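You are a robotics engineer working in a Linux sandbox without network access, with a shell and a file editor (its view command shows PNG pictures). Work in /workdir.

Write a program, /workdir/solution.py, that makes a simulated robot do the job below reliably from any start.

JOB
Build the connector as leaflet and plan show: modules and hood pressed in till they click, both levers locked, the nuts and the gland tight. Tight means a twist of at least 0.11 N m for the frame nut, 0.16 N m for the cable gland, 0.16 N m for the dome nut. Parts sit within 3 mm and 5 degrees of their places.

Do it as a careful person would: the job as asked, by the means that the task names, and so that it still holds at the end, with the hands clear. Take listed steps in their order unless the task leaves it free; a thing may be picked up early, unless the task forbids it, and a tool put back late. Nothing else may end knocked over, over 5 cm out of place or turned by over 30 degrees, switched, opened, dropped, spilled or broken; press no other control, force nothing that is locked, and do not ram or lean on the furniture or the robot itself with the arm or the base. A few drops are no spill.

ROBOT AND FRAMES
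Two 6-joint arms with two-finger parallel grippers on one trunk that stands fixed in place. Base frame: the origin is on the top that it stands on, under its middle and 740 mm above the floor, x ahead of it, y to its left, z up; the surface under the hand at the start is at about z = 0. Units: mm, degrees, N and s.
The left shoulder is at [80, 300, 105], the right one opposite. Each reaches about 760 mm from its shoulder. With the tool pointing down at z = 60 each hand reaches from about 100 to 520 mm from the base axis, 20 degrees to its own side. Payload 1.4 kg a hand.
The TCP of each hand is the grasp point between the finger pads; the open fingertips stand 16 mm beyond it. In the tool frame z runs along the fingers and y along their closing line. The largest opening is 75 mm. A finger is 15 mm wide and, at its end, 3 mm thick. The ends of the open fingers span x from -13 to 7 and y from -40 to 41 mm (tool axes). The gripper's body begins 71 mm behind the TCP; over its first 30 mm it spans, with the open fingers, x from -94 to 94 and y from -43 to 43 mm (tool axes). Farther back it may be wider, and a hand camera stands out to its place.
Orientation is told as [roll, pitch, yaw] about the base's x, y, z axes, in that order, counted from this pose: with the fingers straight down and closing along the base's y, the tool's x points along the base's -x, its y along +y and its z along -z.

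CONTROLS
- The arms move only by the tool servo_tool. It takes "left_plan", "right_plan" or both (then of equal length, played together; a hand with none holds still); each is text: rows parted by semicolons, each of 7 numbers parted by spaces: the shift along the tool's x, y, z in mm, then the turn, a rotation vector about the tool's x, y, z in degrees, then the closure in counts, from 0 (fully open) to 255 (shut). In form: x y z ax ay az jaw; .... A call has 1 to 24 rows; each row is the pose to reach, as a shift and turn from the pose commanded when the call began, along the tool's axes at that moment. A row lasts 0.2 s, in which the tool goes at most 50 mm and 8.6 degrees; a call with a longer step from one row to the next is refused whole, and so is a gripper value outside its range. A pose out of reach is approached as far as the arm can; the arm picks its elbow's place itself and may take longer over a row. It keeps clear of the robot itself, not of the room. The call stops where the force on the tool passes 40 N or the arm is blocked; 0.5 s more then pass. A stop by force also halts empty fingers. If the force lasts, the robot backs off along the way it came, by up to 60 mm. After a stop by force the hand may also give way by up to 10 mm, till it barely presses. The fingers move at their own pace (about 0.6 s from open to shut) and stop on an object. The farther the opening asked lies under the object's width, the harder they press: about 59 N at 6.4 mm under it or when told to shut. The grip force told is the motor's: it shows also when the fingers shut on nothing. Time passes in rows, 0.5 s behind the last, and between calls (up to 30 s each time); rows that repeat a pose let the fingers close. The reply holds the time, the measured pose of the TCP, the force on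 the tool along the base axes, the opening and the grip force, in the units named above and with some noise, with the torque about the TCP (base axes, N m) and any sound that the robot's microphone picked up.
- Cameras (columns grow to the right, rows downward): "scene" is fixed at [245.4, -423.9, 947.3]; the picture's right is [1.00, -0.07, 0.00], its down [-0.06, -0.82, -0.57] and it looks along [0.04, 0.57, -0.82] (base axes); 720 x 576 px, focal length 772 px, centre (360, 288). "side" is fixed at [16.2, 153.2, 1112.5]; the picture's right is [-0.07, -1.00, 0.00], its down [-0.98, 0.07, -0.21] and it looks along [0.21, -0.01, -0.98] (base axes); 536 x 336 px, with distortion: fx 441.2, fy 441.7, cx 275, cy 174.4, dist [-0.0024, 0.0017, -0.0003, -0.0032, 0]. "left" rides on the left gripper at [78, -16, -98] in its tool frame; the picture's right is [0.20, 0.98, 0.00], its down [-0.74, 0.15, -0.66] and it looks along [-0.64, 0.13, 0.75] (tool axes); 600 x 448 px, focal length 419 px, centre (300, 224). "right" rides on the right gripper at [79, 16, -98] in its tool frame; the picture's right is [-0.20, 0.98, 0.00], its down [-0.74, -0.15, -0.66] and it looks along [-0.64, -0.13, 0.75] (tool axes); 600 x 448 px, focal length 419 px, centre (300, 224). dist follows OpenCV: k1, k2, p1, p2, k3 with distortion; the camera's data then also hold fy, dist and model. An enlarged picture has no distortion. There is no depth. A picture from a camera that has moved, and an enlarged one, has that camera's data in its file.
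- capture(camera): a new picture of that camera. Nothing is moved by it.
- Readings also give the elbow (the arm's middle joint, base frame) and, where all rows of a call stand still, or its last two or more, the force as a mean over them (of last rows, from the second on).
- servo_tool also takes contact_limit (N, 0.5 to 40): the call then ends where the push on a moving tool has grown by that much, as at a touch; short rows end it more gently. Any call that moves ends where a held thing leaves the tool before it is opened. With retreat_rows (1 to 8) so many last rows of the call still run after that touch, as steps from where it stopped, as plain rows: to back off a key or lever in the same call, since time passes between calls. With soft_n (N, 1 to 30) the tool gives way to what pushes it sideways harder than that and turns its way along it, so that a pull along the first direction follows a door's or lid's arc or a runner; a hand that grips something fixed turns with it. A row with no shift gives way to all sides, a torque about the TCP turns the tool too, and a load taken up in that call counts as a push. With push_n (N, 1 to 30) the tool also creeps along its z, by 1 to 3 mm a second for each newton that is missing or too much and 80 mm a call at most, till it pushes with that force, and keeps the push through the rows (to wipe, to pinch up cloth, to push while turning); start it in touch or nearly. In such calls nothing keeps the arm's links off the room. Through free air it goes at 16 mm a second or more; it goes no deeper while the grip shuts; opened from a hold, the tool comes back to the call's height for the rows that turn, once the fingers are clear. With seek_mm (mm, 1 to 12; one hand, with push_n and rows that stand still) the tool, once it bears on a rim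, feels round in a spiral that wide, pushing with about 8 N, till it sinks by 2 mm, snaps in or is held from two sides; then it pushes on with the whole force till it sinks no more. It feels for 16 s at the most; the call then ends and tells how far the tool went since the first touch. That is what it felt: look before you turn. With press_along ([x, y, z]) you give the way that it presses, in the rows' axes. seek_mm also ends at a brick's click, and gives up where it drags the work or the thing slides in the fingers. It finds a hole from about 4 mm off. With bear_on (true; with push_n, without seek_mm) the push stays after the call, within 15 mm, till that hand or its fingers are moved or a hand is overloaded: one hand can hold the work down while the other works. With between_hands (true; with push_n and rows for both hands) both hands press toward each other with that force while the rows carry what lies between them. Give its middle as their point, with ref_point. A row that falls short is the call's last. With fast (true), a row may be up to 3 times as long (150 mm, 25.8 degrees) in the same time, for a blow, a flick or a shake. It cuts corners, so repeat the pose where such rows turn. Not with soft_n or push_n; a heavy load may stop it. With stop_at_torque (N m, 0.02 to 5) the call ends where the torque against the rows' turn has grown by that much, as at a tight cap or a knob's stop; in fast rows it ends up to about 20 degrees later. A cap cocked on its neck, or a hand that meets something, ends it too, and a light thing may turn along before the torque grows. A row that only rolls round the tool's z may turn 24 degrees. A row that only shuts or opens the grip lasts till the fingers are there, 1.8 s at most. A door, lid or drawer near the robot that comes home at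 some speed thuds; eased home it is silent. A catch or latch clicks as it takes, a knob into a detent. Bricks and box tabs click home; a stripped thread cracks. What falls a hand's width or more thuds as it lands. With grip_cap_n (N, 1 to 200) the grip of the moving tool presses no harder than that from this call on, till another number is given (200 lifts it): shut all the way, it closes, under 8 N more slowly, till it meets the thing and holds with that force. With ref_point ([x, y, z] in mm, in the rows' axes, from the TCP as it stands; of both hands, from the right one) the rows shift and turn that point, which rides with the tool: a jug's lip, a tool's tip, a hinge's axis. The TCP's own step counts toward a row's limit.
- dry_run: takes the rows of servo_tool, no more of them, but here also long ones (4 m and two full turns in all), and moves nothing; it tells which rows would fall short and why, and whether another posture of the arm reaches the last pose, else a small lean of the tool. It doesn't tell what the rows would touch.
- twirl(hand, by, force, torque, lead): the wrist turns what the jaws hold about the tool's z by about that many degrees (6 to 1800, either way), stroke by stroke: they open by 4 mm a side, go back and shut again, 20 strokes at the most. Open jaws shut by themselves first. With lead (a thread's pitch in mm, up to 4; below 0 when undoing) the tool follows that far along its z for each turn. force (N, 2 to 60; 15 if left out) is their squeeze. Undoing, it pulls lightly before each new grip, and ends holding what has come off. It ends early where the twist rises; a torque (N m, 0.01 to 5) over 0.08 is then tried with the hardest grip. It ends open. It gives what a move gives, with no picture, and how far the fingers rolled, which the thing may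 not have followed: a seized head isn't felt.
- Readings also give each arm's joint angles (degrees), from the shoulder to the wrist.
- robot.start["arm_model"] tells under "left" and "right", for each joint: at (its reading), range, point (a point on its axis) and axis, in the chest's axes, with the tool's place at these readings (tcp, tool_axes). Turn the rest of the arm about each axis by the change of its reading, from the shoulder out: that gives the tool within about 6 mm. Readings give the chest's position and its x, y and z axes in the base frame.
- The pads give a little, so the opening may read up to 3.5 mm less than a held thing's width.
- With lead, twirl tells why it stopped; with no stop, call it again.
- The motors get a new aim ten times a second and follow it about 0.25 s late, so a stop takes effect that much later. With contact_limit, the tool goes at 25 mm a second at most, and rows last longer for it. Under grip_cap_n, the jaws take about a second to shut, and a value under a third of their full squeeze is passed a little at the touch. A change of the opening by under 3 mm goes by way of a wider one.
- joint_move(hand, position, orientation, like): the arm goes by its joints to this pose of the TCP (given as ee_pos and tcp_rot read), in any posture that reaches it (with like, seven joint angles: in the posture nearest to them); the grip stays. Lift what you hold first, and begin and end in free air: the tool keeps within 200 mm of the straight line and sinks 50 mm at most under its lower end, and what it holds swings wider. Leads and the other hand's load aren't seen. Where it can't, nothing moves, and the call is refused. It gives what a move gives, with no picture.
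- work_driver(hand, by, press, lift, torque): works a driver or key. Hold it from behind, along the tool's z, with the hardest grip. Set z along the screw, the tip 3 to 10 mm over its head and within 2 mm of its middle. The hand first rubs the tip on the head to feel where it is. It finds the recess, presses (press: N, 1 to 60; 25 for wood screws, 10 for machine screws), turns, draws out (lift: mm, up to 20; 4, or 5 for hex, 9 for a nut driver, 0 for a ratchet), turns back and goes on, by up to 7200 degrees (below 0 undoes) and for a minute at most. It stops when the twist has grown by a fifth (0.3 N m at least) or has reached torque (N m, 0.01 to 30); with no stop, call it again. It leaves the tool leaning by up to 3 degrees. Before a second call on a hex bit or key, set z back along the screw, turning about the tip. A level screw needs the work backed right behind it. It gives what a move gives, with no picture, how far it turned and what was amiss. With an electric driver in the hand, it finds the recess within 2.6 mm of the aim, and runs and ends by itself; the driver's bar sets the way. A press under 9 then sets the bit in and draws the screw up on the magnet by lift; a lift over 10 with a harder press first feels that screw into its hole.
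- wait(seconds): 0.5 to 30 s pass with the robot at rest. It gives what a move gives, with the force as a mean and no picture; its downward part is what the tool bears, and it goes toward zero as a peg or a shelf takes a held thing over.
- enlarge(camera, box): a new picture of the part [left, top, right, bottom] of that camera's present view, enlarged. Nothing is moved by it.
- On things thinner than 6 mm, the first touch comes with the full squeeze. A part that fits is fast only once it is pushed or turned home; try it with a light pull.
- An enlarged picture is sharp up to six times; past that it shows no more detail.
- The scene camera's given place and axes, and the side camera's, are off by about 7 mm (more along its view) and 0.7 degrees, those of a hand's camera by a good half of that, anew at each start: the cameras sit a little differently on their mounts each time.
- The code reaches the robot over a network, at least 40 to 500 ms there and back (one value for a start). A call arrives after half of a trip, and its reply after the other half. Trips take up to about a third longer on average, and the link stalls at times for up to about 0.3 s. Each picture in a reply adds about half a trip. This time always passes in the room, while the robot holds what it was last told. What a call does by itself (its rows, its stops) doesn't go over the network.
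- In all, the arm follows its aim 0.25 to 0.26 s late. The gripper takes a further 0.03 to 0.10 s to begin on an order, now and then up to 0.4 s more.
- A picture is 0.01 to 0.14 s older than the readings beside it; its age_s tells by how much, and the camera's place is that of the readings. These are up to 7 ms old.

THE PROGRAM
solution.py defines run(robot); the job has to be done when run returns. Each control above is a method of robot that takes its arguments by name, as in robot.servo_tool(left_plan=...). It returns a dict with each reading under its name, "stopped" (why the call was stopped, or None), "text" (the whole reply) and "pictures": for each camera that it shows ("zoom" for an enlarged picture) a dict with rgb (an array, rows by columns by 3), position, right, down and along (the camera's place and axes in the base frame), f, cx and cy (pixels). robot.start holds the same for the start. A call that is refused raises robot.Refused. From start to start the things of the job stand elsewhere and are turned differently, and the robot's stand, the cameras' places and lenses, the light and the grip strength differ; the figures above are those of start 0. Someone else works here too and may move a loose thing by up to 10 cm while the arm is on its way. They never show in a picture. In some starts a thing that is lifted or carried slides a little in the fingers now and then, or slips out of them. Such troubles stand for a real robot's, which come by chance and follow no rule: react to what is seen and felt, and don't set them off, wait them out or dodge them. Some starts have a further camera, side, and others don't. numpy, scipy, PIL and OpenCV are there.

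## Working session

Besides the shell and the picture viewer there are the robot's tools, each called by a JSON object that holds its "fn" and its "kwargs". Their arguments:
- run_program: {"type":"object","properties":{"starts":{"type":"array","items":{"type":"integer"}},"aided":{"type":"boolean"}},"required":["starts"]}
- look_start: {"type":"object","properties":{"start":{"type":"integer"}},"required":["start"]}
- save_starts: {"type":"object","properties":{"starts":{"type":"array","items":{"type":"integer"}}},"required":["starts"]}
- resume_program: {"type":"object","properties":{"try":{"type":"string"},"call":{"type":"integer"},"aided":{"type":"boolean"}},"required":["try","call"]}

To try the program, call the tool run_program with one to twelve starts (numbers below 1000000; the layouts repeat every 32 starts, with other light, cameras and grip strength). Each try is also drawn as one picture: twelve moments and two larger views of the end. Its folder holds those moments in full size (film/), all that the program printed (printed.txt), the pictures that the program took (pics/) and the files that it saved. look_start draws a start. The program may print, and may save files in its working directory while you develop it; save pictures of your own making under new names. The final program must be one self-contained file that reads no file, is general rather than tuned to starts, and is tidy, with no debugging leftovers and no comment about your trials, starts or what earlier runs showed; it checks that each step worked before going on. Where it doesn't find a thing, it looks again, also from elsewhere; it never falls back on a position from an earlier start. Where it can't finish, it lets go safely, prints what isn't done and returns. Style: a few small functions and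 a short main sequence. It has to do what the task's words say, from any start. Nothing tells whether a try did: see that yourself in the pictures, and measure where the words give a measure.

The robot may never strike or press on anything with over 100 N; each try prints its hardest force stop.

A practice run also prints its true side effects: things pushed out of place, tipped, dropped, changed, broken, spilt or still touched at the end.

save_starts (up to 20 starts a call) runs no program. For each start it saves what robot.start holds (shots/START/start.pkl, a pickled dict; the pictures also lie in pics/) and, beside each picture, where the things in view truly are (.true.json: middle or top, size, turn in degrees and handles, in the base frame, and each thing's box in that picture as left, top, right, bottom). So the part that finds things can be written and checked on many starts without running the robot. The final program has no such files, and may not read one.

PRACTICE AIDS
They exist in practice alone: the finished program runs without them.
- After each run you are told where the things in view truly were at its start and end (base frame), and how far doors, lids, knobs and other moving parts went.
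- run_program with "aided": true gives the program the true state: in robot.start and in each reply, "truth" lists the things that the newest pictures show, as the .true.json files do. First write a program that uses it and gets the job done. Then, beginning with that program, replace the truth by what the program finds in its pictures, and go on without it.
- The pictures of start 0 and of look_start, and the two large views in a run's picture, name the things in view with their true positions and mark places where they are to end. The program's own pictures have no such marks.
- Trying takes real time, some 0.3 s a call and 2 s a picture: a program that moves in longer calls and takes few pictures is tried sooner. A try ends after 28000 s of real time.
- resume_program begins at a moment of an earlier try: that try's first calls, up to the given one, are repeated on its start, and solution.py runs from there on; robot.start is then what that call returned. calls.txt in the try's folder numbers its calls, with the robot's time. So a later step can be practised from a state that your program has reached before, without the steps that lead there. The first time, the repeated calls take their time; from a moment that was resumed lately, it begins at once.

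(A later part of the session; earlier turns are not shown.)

View /workdir/pics/m.png

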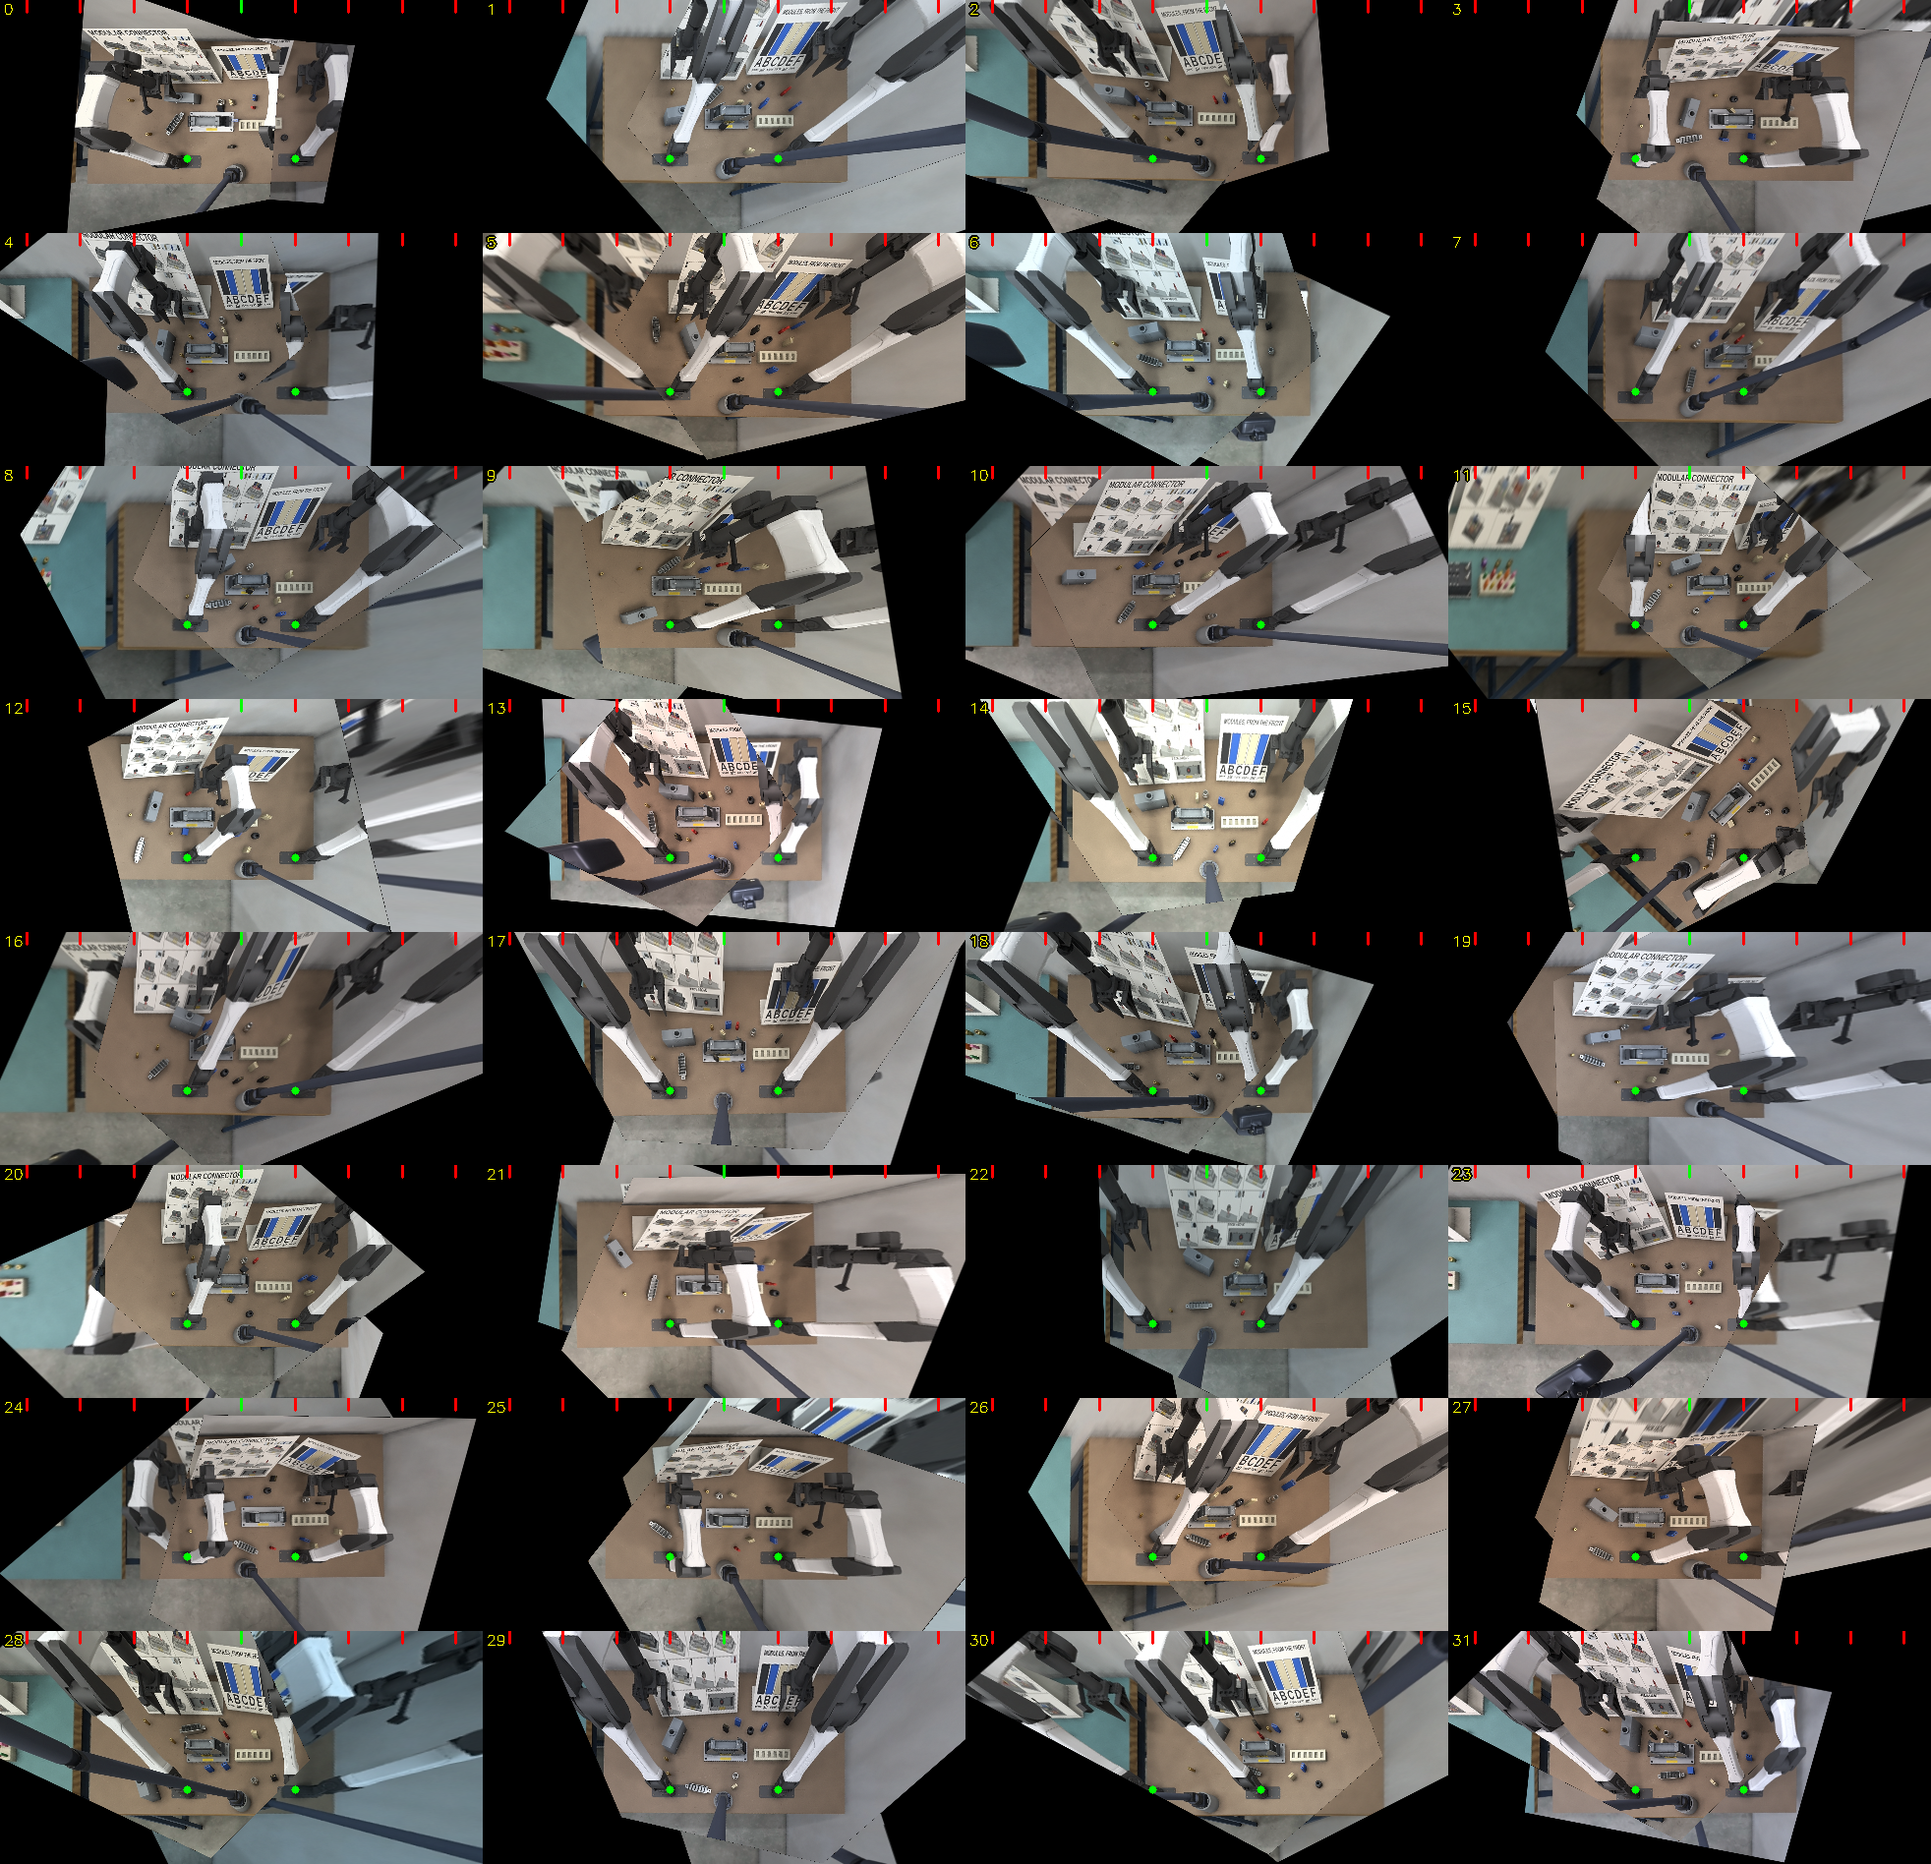

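```bash
cd /workdir; ls; ls dev; wc -l dev/*.py; cat dev/kin.py
```

```text
dev
kin0.py
pics
runs
shots
solution.py
start0
summ.py
summ2.py
truth_all.pkl
__pycache__
arm_2left.pkl
arm_5left.pkl
arm_5right.pkl
armerr.py
basefit.pkl
finger.pkl
fit_base.py
fit_finger.py
joint.pkl
joint.py
kin.py
logr.py
mont.py
ortho.py
vis.py
   37 dev/armerr.py
   24 dev/fit_base.py
   48 dev/fit_finger.py
   93 dev/joint.py
   57 dev/kin.py
   35 dev/logr.py
   11 dev/mont.py
   15 dev/ortho.py
  108 dev/vis.py
  428 total
import numpy as np
from scipy.spatial.transform import Rotation
SIGN={'left':1,'right':-1}
DOWN=np.diag([-1.,1,-1])
LIM=np.array([[-148,173],[-88,118],[2,175],[-88,88],[2,178],[-118,118]],float)
def rot(v): return Rotation.from_rotvec(v,degrees=True).as_matrix()
def rotvec(R): return Rotation.from_matrix(R).as_rotvec(degrees=True)
def pose(p=(0,0,0),R=np.eye(3)):
    T=np.eye(4);T[:3,:3]=R;T[:3,3]=p;return T
inv=np.linalg.inv
def from_rpy(p,rpy): return pose(p,Rotation.from_euler('xyz',rpy,degrees=True).as_matrix()@DOWN)
def to_rpy(T): return Rotation.from_matrix(T[:3,:3]@DOWN).as_euler('xyz',degrees=True)
def chain(hand,q):
    s=SIGN[hand]
    T=pose((60,300*s,64.1),rot([0,0,-s*q[0]]));out=[T]
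    for p,v in (((20,0,40.9),(0,q[1],0)),((0,0,264),(0,q[2]-90,0)),((245,0,60),(0,q[3]-90,0)),((0,0,-74),(s*(q[4]-90),0,0)),((0,0,-35.3),(0,0,s*q[5]))):
        T=T@pose(p,rot(v));out.append(T)
    out.append(T@pose((-44,0,-131),DOWN));return out
def fk(hand,q): return chain(hand,q)[-1]
def ik(hand,T):
    s=SIGN[hand]
    w=T[:3,3]-T[:3,:3]@[44,0,166.3]-[60,300*s,105]
    az=np.degrees(np.arctan2(w[1],w[0]))
    M=rot([0,0,-az])@T[:3,:3]@DOWN
    pitch,side,roll=Rotation.from_matrix(M).as_euler('YXZ',degrees=True)
    r=np.hypot(w[0],w[1])-20+74*np.sin(np.radians(pitch));z=w[2]+74*np.cos(np.radians(pitch))
    L=np.hypot(245,60);d=np.hypot(r,z)
    c=(264**2+d*d-L*L)/(2*264*d);e=(264**2+L*L-d*d)/(2*264*L)
    if abs(c)>1 or abs(e)>1: return None
    q2=np.degrees(np.arctan2(r,z)-np.arccos(c));q4=180-np.degrees(np.arccos(e))+np.degrees(np.arctan2(60,245))
    return np.array([-s*az,q2,q4,pitch+180-q2-q4,90+s*side,s*roll])
def margin(hand,T):
    q=ik(hand,T)
    if q is None: return -99
    return min((q-LIM[:,0]).min(),(LIM[:,1]-q).min(),q[2]-20)
def cam_pose(p): return pose(p['position'],np.array([p['right'],p['down'],p['along']]).T)
def nominal_cam(hand):
    s=SIGN[hand]
    R=Rotation.from_matrix(np.array([[.203*s,.979,0],[-.738,.153*s,-.657],[-.643,.133*s,.754]]).T).as_matrix()
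    return pose((78.5,-16.4*s,-98.5),R)
def look_pose(hand,eye,at):
    a=np.array(at,float)-eye;a/=np.linalg.norm(a)
    x=np.cross(a,[1,0.01,0.02]);x/=np.linalg.norm(x);R=np.array([x,np.cross(a,x),a]).T
    best=None
    for k in range(0,360,10):
        T=pose(eye,R@rot([0,0,k]))@inv(nominal_cam(hand))
        m=margin(hand,T)
        if m>3 and T[2,3]>100 and T[0,3]<430:
            sc=min(m,10)-20*T[2,2]
            if best is None or sc>best[0]: best=(sc,T)
if __name__=='__main__':
    np.set_printoptions(precision=2,suppress=True)
    for h,q,p,r in (('left',[-14.7,8.1,73.9,78.5,85.1,-13.6],[381.3,380,218.8],[0,-20,.2]),('right',[0.35,26.4,73.68,81.76,89.75,0.28],[397.5,-297,119.2],[.2,1.8,.1])):
        T=fk(h,q);print(T[:3,3],p,to_rpy(T),r,ik(h,T))
    for y in (290,190,90,-10):
        print(y,[max([z for z in range(0,250,2) if margin('left',from_rpy([283,y,z],[0,0,yaw]))>0]or[-1]) for yaw in range(-180,121,30)])
```

```bash
cd /workdir; cat dev/vis.py; cat dev/joint.py; cat dev/fit_finger.py; cat dev/logr.py; cat solution.py
```

```text
import numpy as np, cv2
from scipy.spatial import ConvexHull
from kin import *
def apply(T,p): return np.asarray(p,float)@T[:3,:3].T+T[:3,3]
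def unit(v): return v/np.linalg.norm(v,axis=-1,keepdims=True)
def nudge(x): return pose(x[:3],rot(x[3:]))
def gap(A,B):
    D=inv(A)@B;return np.r_[D[:3,3],rotvec(D[:3,:3])]
def rect(x,y,z,at=(0,0)): return np.array([[at[0]+i*x/2,at[1]+j*y/2,z] for i,j in((1,1),(-1,1),(-1,-1),(1,-1))])
def ring(d,z,at=(0,0),n=24):
    a=np.arange(n)*2*np.pi/n;return np.c_[at[0]+d/2*np.cos(a),at[1]+d/2*np.sin(a),np.full(n,z)]
def box(x,y,z0,z1,at=(0,0)): return np.r_[rect(x,y,z0,at),rect(x,y,z1,at)]
def rod(d,z0,z1,at=(0,0),n=24): return np.r_[ring(d,z0,at,n),ring(d,z1,at,n)]
class Model:
    def __init__(s,solids,marks=(),hiders=(),step=2.):
        s.solids=[np.asarray(p,float) for p in (*solids,*hiders)];s.planes=[];rows=[]
        def line(a,b,n1,n2,sharp):
            k=max(1,round(np.linalg.norm(b-a)/step))
            rows.extend(np.r_[a+(b-a)*(i+.5)/k,unit(b-a),n1,n2,sharp] for i in range(k))
        for m,p in enumerate(s.solids):
            h=ConvexHull(p);s.planes.append(np.unique(h.equations.round(5),axis=0))
            if m>=len(solids): continue
            for i,near in enumerate(h.neighbors):
                for j in near[near>i]:
                    n1,n2=h.equations[i,:3],h.equations[j,:3]
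                    if n1@n2<.9999:
                        a,b=np.intersect1d(h.simplices[i],h.simplices[j]);line(p[a],p[b],n1,n2,n1@n2<.85)
        for p in marks:
            n=unit(np.cross(p[1]-p[0],p[2]-p[1]))
            for a,b in zip(p,np.roll(p,-1,0)): line(a,b,n,n,1)
        s.edges=np.array(rows)
    def hides(s,eye,pts,slack=.05):
        out=np.zeros(len(pts),bool)
        for P in s.planes:
            a=pts@P[:,:3].T+P[:,3]+slack;b=P[:,:3]@eye+P[:,3]+slack
            t=a/(a-b+1e-12)
            enter=np.where(a>0,np.where(b>0,9,t),0).max(1);leave=np.where((b>0)&(a<=0),t,1).min(1)
            out|=enter<leave
        return out
    def outline(s,eye):
        e=s.edges;v=unit(eye-e[:,:3]);f1,f2=(v*e[:,6:9]).sum(1),(v*e[:,9:12]).sum(1)
        e=e[np.where(e[:,12]>0,np.maximum(f1,f2)>.12,f1*f2<0)]
        return e[~s.hides(eye,e[:,:3])]
class View:
    def __init__(s,p):
        s.rgb=p['rgb'];s.f=p['f'];s.c=np.array([p['cx'],p['cy']]);s.T=cam_pose(p)
        s.img=cv2.GaussianBlur(np.sqrt(s.rgb.astype(np.float32)*255),(0,0),.8)
        s.size=np.array(s.rgb.shape[1::-1]);s.free=np.ones(s.rgb.shape[:2],np.uint8);s._resp=None
    def px(s,p): return p[...,:2]/np.maximum(p[...,2:],1)*s.f+s.c-.5
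    def cover(s,model,T,grow=0,mask=None):
        m=np.zeros_like(s.free)
        for p in model.solids:
            q=apply(T,p)
            if q[:,2].min()>5: cv2.fillConvexPoly(m,cv2.convexHull(s.px(q).round().astype(np.int32)),1)
        return cv2.dilate(m,np.ones((2*grow+1,)*2,np.uint8)) if grow else m
    def samples(s,model,T,others=()):
        e=model.outline(inv(T)[:3,3]);p=apply(T,e[:,:3]);u=s.px(p)
        t=s.px(p+.1*e[:,3:6]@T[:3,:3].T)-u
        ok=(u>3).all(1)&(u<s.size-4).all(1)&(np.linalg.norm(t,axis=1)*p[:,2]/s.f>.02)
        ok[ok]=s.free[u[ok,1].astype(int),u[ok,0].astype(int)]>0
        for m,M in others: ok[ok]=~m.hides(inv(M)[:3,3],apply(inv(M),p[ok]))
        return e[ok,:3],u[ok],unit(t[ok])[:,::-1]*[1,-1]
    def profile(s,u,n,reach):
        k=np.arange(-reach-2,reach+3,dtype=np.float32);tot=0
        for side in (-1.2,0,1.2):
            q=(u[:,None]+k[None,:,None]*n[:,None]+side*(n[:,::-1]*[1,-1])[:,None]).astype(np.float32)
            tot=tot+cv2.remap(s.img,q[...,0],q[...,1],cv2.INTER_LINEAR,borderMode=cv2.BORDER_REPLICATE)
        return np.linalg.norm(tot[:,2:]-tot[:,:-2],axis=2)/6
    def match(s,u,n,reach):
        g=s.profile(u,n,reach);a,b,c=g[:,:-2],g[:,1:-1],g[:,2:];k=np.arange(-reach,reach+1)
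        j=((b>=a)&(b>c))*b/(b+8)*np.exp(-.7*(k/reach)**2);i=j.argmax(1);r=np.arange(len(u))
        a,b,c=a[r,i],b[r,i],c[r,i]
        return k[i]+np.clip(.5*(a-c)/np.minimum(a-2*b+c,-1e-6),-.5,.5),np.where(j[r,i]>0,b*b/(b*b+25),0)
    def response(s):
        if s._resp is None:
            gx,gy=cv2.Sobel(s.img,-1,1,0,scale=1/8),cv2.Sobel(s.img,-1,0,1,scale=1/8)
            xx,xy,yy=(gx*gx).sum(2),(gx*gy).sum(2),(gy*gy).sum(2)
            ang=.5*np.arctan2(2*xy,xx-yy);m=xx+yy;m=m/(m+30)*s.free
            s._resp=np.array([cv2.GaussianBlur(cv2.dilate((m*np.cos(ang-k*np.pi/12)**16).astype(np.float32),np.ones((3,3))),(0,0),1.2) for k in range(12)])
        return s._resp
    def slide(s,model,T,reach,others=()):
        _,u,n=s.samples(model,T,others)
        if len(u)<10: return 0,T
        R=np.pad(s.response(),((0,0),(reach,reach),(reach,reach)),constant_values=.1)
        k=np.round(np.arctan2(n[:,1],n[:,0])*12/np.pi).astype(int)%12;w=2*reach+1;st=max(1,len(u)//400)
        sc=np.mean([R[b,y:y+w,x:x+w] for b,(x,y) in zip(k[::st],u[::st].round().astype(int))],0)
        y,x=np.unravel_index(sc.argmax(),sc.shape)
        a=unit(np.r_[(u.mean(0)-s.c)/s.f,1]);b=unit(np.r_[(u.mean(0)+[x-reach,y-reach]-s.c)/s.f,1])
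        return sc.max(),pose(R=rot(np.degrees(np.cross(a,b))))@T
    def rows(s,model,T,reach,others=()):
        p,u,n=s.samples(model,T,others)
        if not len(p): return np.zeros((0,6)),np.zeros(0),np.zeros(0),p
        d,w=s.match(u,n,reach);q=apply(T,p)
        g=np.c_[n,-(n*q[:,:2]).sum(1)/q[:,2]]*(s.f/q[:,2:])@T[:3,:3]
        return np.c_[g,np.radians(np.cross(p,g))],d,w,p
    def fit(s,model,T,sigma,others=(),reaches=(8,6,4,3,2,2)):
        T0=T;W=np.diag(1/np.square(np.array(sigma,float)))
        for reach in reaches:
            J,d,w0,_=s.rows(model,T,reach,others);x=np.zeros(6);g=gap(T0,T)
            for _ in range(5):
                w=w0/(1+((d-J@x)/(.3*reach))**2)**2/(reach*.7)**2
                H=J.T*w@J+W;x=np.linalg.solve(H,J.T*w@d-W@g)
            T=T@nudge(x)
        return T,(w0*np.exp(-((d-J@x)/1.2)**2)).sum()/(len(d)+5),H
    def draw(s,model,T,im=None,k=1,others=(),col=(0,255,0)):
        if im is None: im=cv2.resize(s.rgb[:,:,::-1],None,fx=k,fy=k,interpolation=cv2.INTER_CUBIC)
        for u in s.samples(model,T,others)[1]: cv2.circle(im,tuple(((u+.5)*k*16-8).astype(int).tolist()),10,col,-1,cv2.LINE_AA,4)
        return im
import sys;sys.path.insert(0,'/workdir/dev')
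from vis import *;from logr import *;from mont import montage
import pickle,os,fit_base
from scipy.spatial import cKDTree
O=lambda P:type('o',(),P)
def mod(P,k):
    g=O(P);m={'air':[ring(g.d,g.h,(0,j*g.p),16) for j in (1,-1)],'power':[ring(g.d,g.h,(0,j*g.p),16) for j in (1,0,-1)],'signal':[ring(g.d,g.h,(i*g.q,j*g.p),8) for i in (1,-1) for j in (-2.5,-1.5,-.5,.5,1.5,2.5)]}[k]
    return Model([box(g.w,g.l,0,g.h)],m,step=1.5)
def frame(P):
    g=O(P);return Model([box(g.l,g.w,0,g.h),*[box(g.el-g.l/2,g.ew,g.e0,g.e1,(s*(g.el+g.l/2)/2,0)) for s in(1,-1)]],[*[rect(g.sw,g.sl,g.h,(g.p*k,0)) for k in np.arange(6)-2.5],*[ring(g.hd,g.e1,(s*g.hx,0),12) for s in (1,-1)]])
def nut(P):
    g=O(P);return Model([rod(g.d0,0,g.z1),np.r_[rod(g.d1,g.z1,g.z2),ring(g.d3,g.h)]],[ring(g.hd,g.h)],step=1.5)
def bung(P):
    g=O(P);return Model([rod(g.d0,0,g.z1),rod(g.d1,g.z1,g.h)],step=1.5)
def gland(P):
    g=O(P);return Model([rod(g.d0,0,g.z1),apply(pose(R=rot([0,0,30])),rod(g.d1,g.z1,g.z2,n=6)),rod(g.d2,g.z2,g.h)],[ring(g.hd,g.h)])
def dome(P):
    g=O(P);return Model([np.r_[rod(g.d0,0,g.z1),ring(g.d1,g.h)]],[ring(g.hd,g.h)])
def hood(P):
    g=O(P);return Model([box(g.l,g.w,0,g.h),rod(g.d,g.h,g.z),*[apply(pose((i*g.px,0,g.pz),rot([90*j,0,0])),rod(g.pd,g.w/2,g.pl,n=12)) for i in (1,-1) for j in(1,-1)]],[ring(g.hd,g.z)],step=3)
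def holder(P):
    g=O(P);return Model([box(g.l,g.w,0,g.h)],[rect(g.sw,g.sl,g.h,(g.p*k,0)) for k in np.arange(6)-2.5],step=3)
D={'base':(fit_base.base,fit_base.P0),'air module':(lambda P:mod(P,'air'),dict(w=14,l=31,h=36,d=8,p=6.8,q=0)),'power module':(lambda P:mod(P,'power'),dict(w=14,l=31,h=36,d=6.5,p=8.3,q=0)),
'signal module':(lambda P:mod(P,'signal'),dict(w=14,l=31,h=36,d=2.2,p=4.2,q=3.3)),'module frame':(frame,dict(l=103,w=37,h=22,el=72,ew=22,e0=10,e1=13,sw=15.6,sl=33,p=16.6,hd=7,hx=63.5)),
'frame nut':(nut,dict(d0=14,z1=12,d1=15.6,z2=25,d3=13.6,h=26,hd=6.5)),'sealing bung':(bung,dict(d0=18,z1=22,d1=12,h=40)),'cable gland':(gland,dict(d0=25,z1=9,d1=36.6,z2=21,d2=25,h=31,hd=19)),
'dome nut':(dome,dict(d0=35,z1=17,d1=23,h=22.4,hd=14)),'connector hood':(hood,dict(l=155,w=48,h=60,d=36,z=65,px=45,pz=12,pd=5,pl=31,hd=23)),'module holder':(holder,dict(l=200,w=60,h=18,sw=16.5,sl=33,p=30))}
def union(items):
    U=Model.__new__(Model);U.solids=[];U.planes=[];E=[]
    for m,T in items:
        U.solids+=[apply(T,p) for p in m.solids];U.planes+=[P@inv(T) for P in m.planes];e=m.edges.copy();e[:,:3]=apply(T,e[:,:3])
        for k in (3,6,9): e[:,k:k+3]=e[:,k:k+3]@T[:3,:3].T
        E.append(e)
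    U.edges=np.vstack(E);return U
if __name__=='__main__':
  TR=pickle.load(open('truth_all.pkl','rb'))
  if os.path.exists('dev/joint.pkl'): PAR,objs,cams=pickle.load(open('dev/joint.pkl','rb'))
  else:
    PAR={k:dict(v[1]) for k,v in D.items()};objs=[];cams={}
    for s,by in ((2,190),(5,-10)):
        objs.append([s,'base',pose((283,by,0))]);objs.append([s,'module holder',pose((263,by-255,0),rot([0,0,-90]))])
        for t in TR[s]:
            if t['name'] in D and t['name']!='module holder': objs.append([s,t['name'],pose((*t['centre'][:2],0),rot([0,0,t['yaw']]))])
    for o in objs: o.append(o[2].copy())
  VS=[]
  for s,run in ((2,'runs/007_start2'),(5,'runs/008_start5')):
    V=[rgb(v) for v in views(run) if v['tag']!='finger'];fm={}
    for h in ('left','right'):
        a=[v['rgb'].mean(2) for v in V if v['cam']==h and not v['zoom']]
        if a: fm[h]=cv2.dilate((np.percentile(a,80,axis=0)<105).astype(np.uint8),np.ones((9,9)))
    for v in V:
        w=View(v);w.s=s;w.v=v
        k=w.f/419;w.free=1-cv2.warpAffine(fm[v['cam']],np.array([[k,0,w.c[0]-300*k],[0,k,w.c[1]-224*k]]),tuple(map(int,w.size)),flags=cv2.INTER_NEAREST)
        if v['zoom'] and k>3:
            w.img=cv2.GaussianBlur(w.img,(0,0),1.0)
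        w.key=VS[-1].key if v['zoom'] else v['file'];VS.append(w)
  MM={k:D[k][0](PAR[k]) for k in D}
  for w in VS:
    if w.key in cams: continue
    U=union([(MM[o[1]],o[2]) for o in objs if o[0]==w.s and np.linalg.norm(o[2][:3,3]-w.T[:3,3])<550]);T=inv(w.T)
    sc,T1=max([w.slide(U,pose(R=rot([0,0,a]))@T,50) for a in (-4,-2,0,2,4)],key=lambda x:x[0]);w._resp=None
    T2,q,H=w.fit(U,T1,[30,30,30,5,5,5],reaches=(12,10,8,6,4,4,3));cams[w.key]=T2
  names=[(k,p) for k in D for p in PAR[k]];keys=list(cams);n0=len(names);n1=n0+3*len(objs);N=n1+6*len(keys)
  for reach in eval(sys.argv[1]):
    MM={k:D[k][0](PAR[k]) for k in D};dM={}
    for k in D:
        e=MM[k].edges;dM[k]=(cKDTree(e[:,:3]),[])
        for p in PAR[k]:
            e2=D[k][0]({**PAR[k],p:PAR[k][p]+.01}).edges;d=(e2[cKDTree(e2[:,:3]).query(e[:,:3])[1],:3]-e[:,:3])/.01;d[np.abs(d).max(1)>4]=0;dM[k][1].append(d)
    H=np.zeros((N,N));g=np.zeros(N);res=[]
    for w in VS:
        C=cams[w.key];ci=n1+6*keys.index(w.key);near=[(i,o) for i,o in enumerate(objs) if o[0]==w.s and 0<(C@o[2])[2,3]<520 and (np.abs(w.px((C@o[2])[:3,3])-w.size/2)<w.size/2+w.f*.3).all()]
        k=w.f/419;r=int(round(reach*k**.8))
        for i,o in near:
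            J,d,w0,p=w.rows(MM[o[1]],C@o[2],r,[(MM[b[1]],C@b[2]) for j,b in near if j!=i and b[1] in('base','connector hood')])
            if not len(d): continue
            gw=J[:,:3]@o[2][:3,:3].T;pw=apply(o[2],p);ix=dM[o[1]][0].query(p)[1]
            A=np.c_[np.array([(dd[ix]*J[:,:3]).sum(1) for dd in dM[o[1]][1]]).T,J[:,[0,1,5]],gw,np.radians(np.cross(pw,gw))]
            a=names.index((o[1],list(PAR[o[1]])[0]));col=np.r_[a:a+len(PAR[o[1]]),n0+3*i:n0+3*i+3,ci:ci+6]
            ww=w0/(1+(d/(.4*r))**2)**2/k;H[np.ix_(col,col)]+=A.T*ww@A;g[col]+=A.T*ww@d;res+=list(np.abs(d[w0>.5])/k)
    for i,o in enumerate(objs):
        a=n0+3*i;e=gap(o[3],o[2])[[0,1,5]];W=np.array([1,1,1])*(1e4 if o[1]=='base' else 100)
        H[a:a+3,a:a+3]+=np.diag(W);g[a:a+3]-=W*e
    x=np.linalg.solve(H+np.eye(N)*.05,g)
    for (k,p),d in zip(names,x): PAR[k][p]+=np.clip(d*1.3,-1,1)
    for i,o in enumerate(objs): d=x[n0+3*i:];o[2]=o[2]@nudge(np.array([d[0],d[1],0,0,0,d[2]]))
    for i,k in enumerate(keys): cams[k]=cams[k]@nudge(x[n1+6*i:n1+6*i+6])
    print(reach,np.median(res),flush=True)
  pickle.dump((PAR,objs,cams),open('dev/joint.pkl','wb'))
  for k in PAR: print(k,{p:round(float(v),2) for p,v in PAR[k].items()})
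  ims=[];MM={k:D[k][0](PAR[k]) for k in D}
  for w in [w for w in VS if w.v['zoom']][2::3]:
    ims.append(w.draw(union([(MM[o[1]],o[2]) for o in objs if o[0]==w.s]),cams[w.key]))
  cv2.imwrite('pics/m.png',montage(ims,5,400))
import sys;sys.path.insert(0,'/workdir/dev')
from joint import *
P0=dict(z0=16,f0=6.5,b0=-5,o0=2.8,i0=0,z1=-5,f1=6.5,b1=-22,o1=7,i1=0,z2=-45,f2=6.5,b2=-60,o2=22,i2=0.5)
def fingers(P,w):
    S=[]
    for s in (1,-1):
        L=[np.array([[P[x+k],s*(w/2+P[y+k]),P['z'+k]] for x in 'fb' for y in 'io']) for k in '012']
        S+=[np.r_[L[0],L[1]],np.r_[L[1],L[2]]]
    M=Model(S,step=1.5);e=M.edges;e[:,12]=0;M.edges=e[(np.abs(e[:,5])>.1)|(e[:,2]>10)];return M
if __name__=='__main__':
  VS=[]
  for s in range(32):
    d=pickle.load(open(f'shots/{s}/start.pkl','rb'))
    for h in ('left','right'):
        w=View(d['pictures'][h]);w.key=(s,h);w.w=75;w.X=inv(w.T)@from_rpy(d[h+'_ee_pos'],d[h+'_tcp_rot']);VS.append(w)
  for v in views('runs/009_start2'):
    if v['tag']=='own': w=View(rgb(v));w.key=(2,v['cam']);w.w=v['read'][v['cam']+'_grip_width'];VS.append(w)
  X0={w.key:w.X for w in VS[:64]};X=dict(X0);P=dict(P0)
  if os.path.exists('dev/finger.pkl'): P,X=pickle.load(open('dev/finger.pkl','rb'))
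  else:
    for w in VS[:64]: M=fingers(P,75);X[w.key]=w.fit(M,w.slide(M,w.X,25)[1],[3,3,3,.4,.4,.4],reaches=(12,10,8))[0];w._resp=None
  keys=list(X);n0=len(P);N=n0+6*len(keys)
  for reach in eval(sys.argv[1]):
    H=np.zeros((N,N));g=np.zeros(N);res=[];cache={}
    for w in VS:
        if w.w not in cache:
            M=fingers(P,w.w);e=M.edges;dd=[]
            for p in P:
                e2=fingers({**P,p:P[p]+.01},w.w).edges;d=(e2[cKDTree(e2[:,:3]).query(e[:,:3])[1],:3]-e[:,:3])/.01;d[np.abs(d).max(1)>4]=0;dd.append(d)
            cache[w.w]=M,cKDTree(e[:,:3]),dd
        M,tr,dd=cache[w.w];J,d,w0,p=w.rows(M,X[w.key],reach);ix=tr.query(p)[1]
        A=np.c_[np.array([(a[ix]*J[:,:3]).sum(1) for a in dd]).T,J];ci=n0+6*keys.index(w.key);col=np.r_[:n0,ci:ci+6]
        ww=w0/(1+(d/(.4*reach))**2)**2;H[np.ix_(col,col)]+=A.T*ww@A;g[col]+=A.T*ww@d;res+=list(np.abs(d[w0>.5]))
    for i,k in enumerate(keys):
        a=n0+6*i;W=3/np.array([3,3,3,.4,.4,.4])**2;H[a:a+6,a:a+6]+=np.diag(W);g[a:a+6]-=W*gap(X0[k],X[k])
    for p in ('i0','z2'): i=list(P).index(p);H[i,i]+=1e6
    x=np.linalg.solve(H+np.eye(N)*.05,g)
    for p,d in zip(P,x): P[p]+=np.clip(d,-2,2)
    for i,k in enumerate(keys): X[k]=X[k]@nudge(x[n0+6*i:n0+6*i+6])
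    print(reach,round(np.median(res),2),end='; ')
  pickle.dump((P,X),open('dev/finger.pkl','wb'));print({p:round(float(v),2) for p,v in P.items()})
  for h in ('left','right'):
    G=np.array([gap(X0[k],X[k]) for k in keys if k[1]==h]);print(G.mean(0),G.std(0),np.abs(G).max(0))
    G=np.array([gap(inv(nominal_cam(h)),X[k]) for k in keys if k[1]==h]);print(' vs nominal',G.mean(0),G.std(0))
  ims=[]
  for w in (VS[0],VS[66],VS[76]):
    w.rgb=(255*(w.rgb/255.)**.6).astype(np.uint8);ims.append(w.draw(fingers(P,w.w),X[w.key],k=2)[230:,:1100])
  cv2.imwrite('pics/m.png',montage(ims,3,700))
import pickle,sys,atexit,time,numpy as np
np.set_printoptions(precision=2,suppress=True,linewidth=200)
class Log:
    """wraps the robot, logs every call to log.pkl"""
    def __init__(s,robot):
        s.r=robot;s.start=robot.start;s.Refused=robot.Refused;s.n=0;s.f=open('log.pkl','wb');s.tag='';s.put('start',{},robot.start)
    def put(s,name,kw,r):
        d={k:v for k,v in r.items() if k!='pictures'}
        d['pictures']={c:{k:v for k,v in p.items() if k!='rgb'} for c,p in r.get('pictures',{}).items()}
        pickle.dump((s.n,name,kw,d,s.tag),s.f);s.f.flush();s.last=r
    def __getattr__(s,name):
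        def call(**kw):
            s.n+=1
            r=getattr(s.r,name)(**kw);s.put(name,kw,r);return r
        return call
def load(run):
    out=[];f=open(run+'/log.pkl','rb')
    while True:
        try: out.append(pickle.load(f))
        except EOFError: return out
def views(run):
    import cv2,glob
    out=[];last=None
    for n,name,kw,d,tag in load(run):
        if 'left_ee_pos' in d: last=d
        if name=='start': continue
        for c,p in d['pictures'].items():
            out.append(dict(p,n=n,cam=kw.get('camera'),zoom=c=='zoom',file=f'{run}/pics/{n:03d}_{c}.png',read=last,tag=tag,truth=d.get('truth')))
    fs=sorted([f for f in glob.glob(run+'/pics/*.png') if not f.split('/')[-1].startswith('000_')],key=lambda f:int(f.split('/')[-1].split('_')[0]))
    for v,f in zip(out,fs): v['file']=f
    return out
def rgb(v):
    import cv2
    if 'rgb' not in v: v['rgb']=cv2.imread(v['file'])[:,:,::-1].copy()
    return v
import sys,os,pickle,time
sys.path.insert(0,'/workdir/dev')
from vis import *
from logr import *
def run(robot):
    robot=Log(robot);sys.stdout=open('dbg.txt','w')
    def q_now(h): return np.array(robot.r_last[h+'_joint angles'])[[0,1,3,4,5,6]]
    robot.r_last=robot.start
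    def go(h,q,jaw=255):
        q0=q_now(h);A=fk(h,q0);n=2
        while True:
            P=[fk(h,q0+(np.array(q)-q0)*k/n) for k in range(n+1)];g=np.array([gap(a,b) for a,b in zip(P,P[1:])])
            if np.linalg.norm(g[:,:3],axis=1).max()<40 and np.linalg.norm(g[:,3:],axis=1).max()<8: break
            n+=1
        P+=[P[-1]]*2
        for k in range(0,len(P)-1,24):
            r=robot.servo_tool(**{h+'_plan':';'.join(' '.join('%.2f'%x for x in gap(P[k],p))+' %d'%jaw for p in P[k+1:k+25])});robot.r_last=r
            if r['stopped']: print(r['stopped'])
        print(h,q,q_now(h)-q)
    for h in ('left','right'): go(h,[0,5,75,87,90,0],0)
    for h in ('left','right'): robot.tag='fingers';robot.capture(camera=h)
    for h in ('left','right'): go(h,[-60,5,75,87,90,0])
    robot.tag='survey'
    for h in ('left','right'):
        for (j2,j4,j5,j6,j7),az in (((5,80,87,58,90),(-75,-42,-9,24,57)),((-15,95,87,90,0),(60,28,-4,-36,-68)),((5,80,87,122,-90),(-60,-30,0,30,60))):
            for a in az:
                go(h,[a,j2,j4,j5,j6,j7]);robot.capture(camera=h)
        go(h,[-60,5,75,87,90,0])
```

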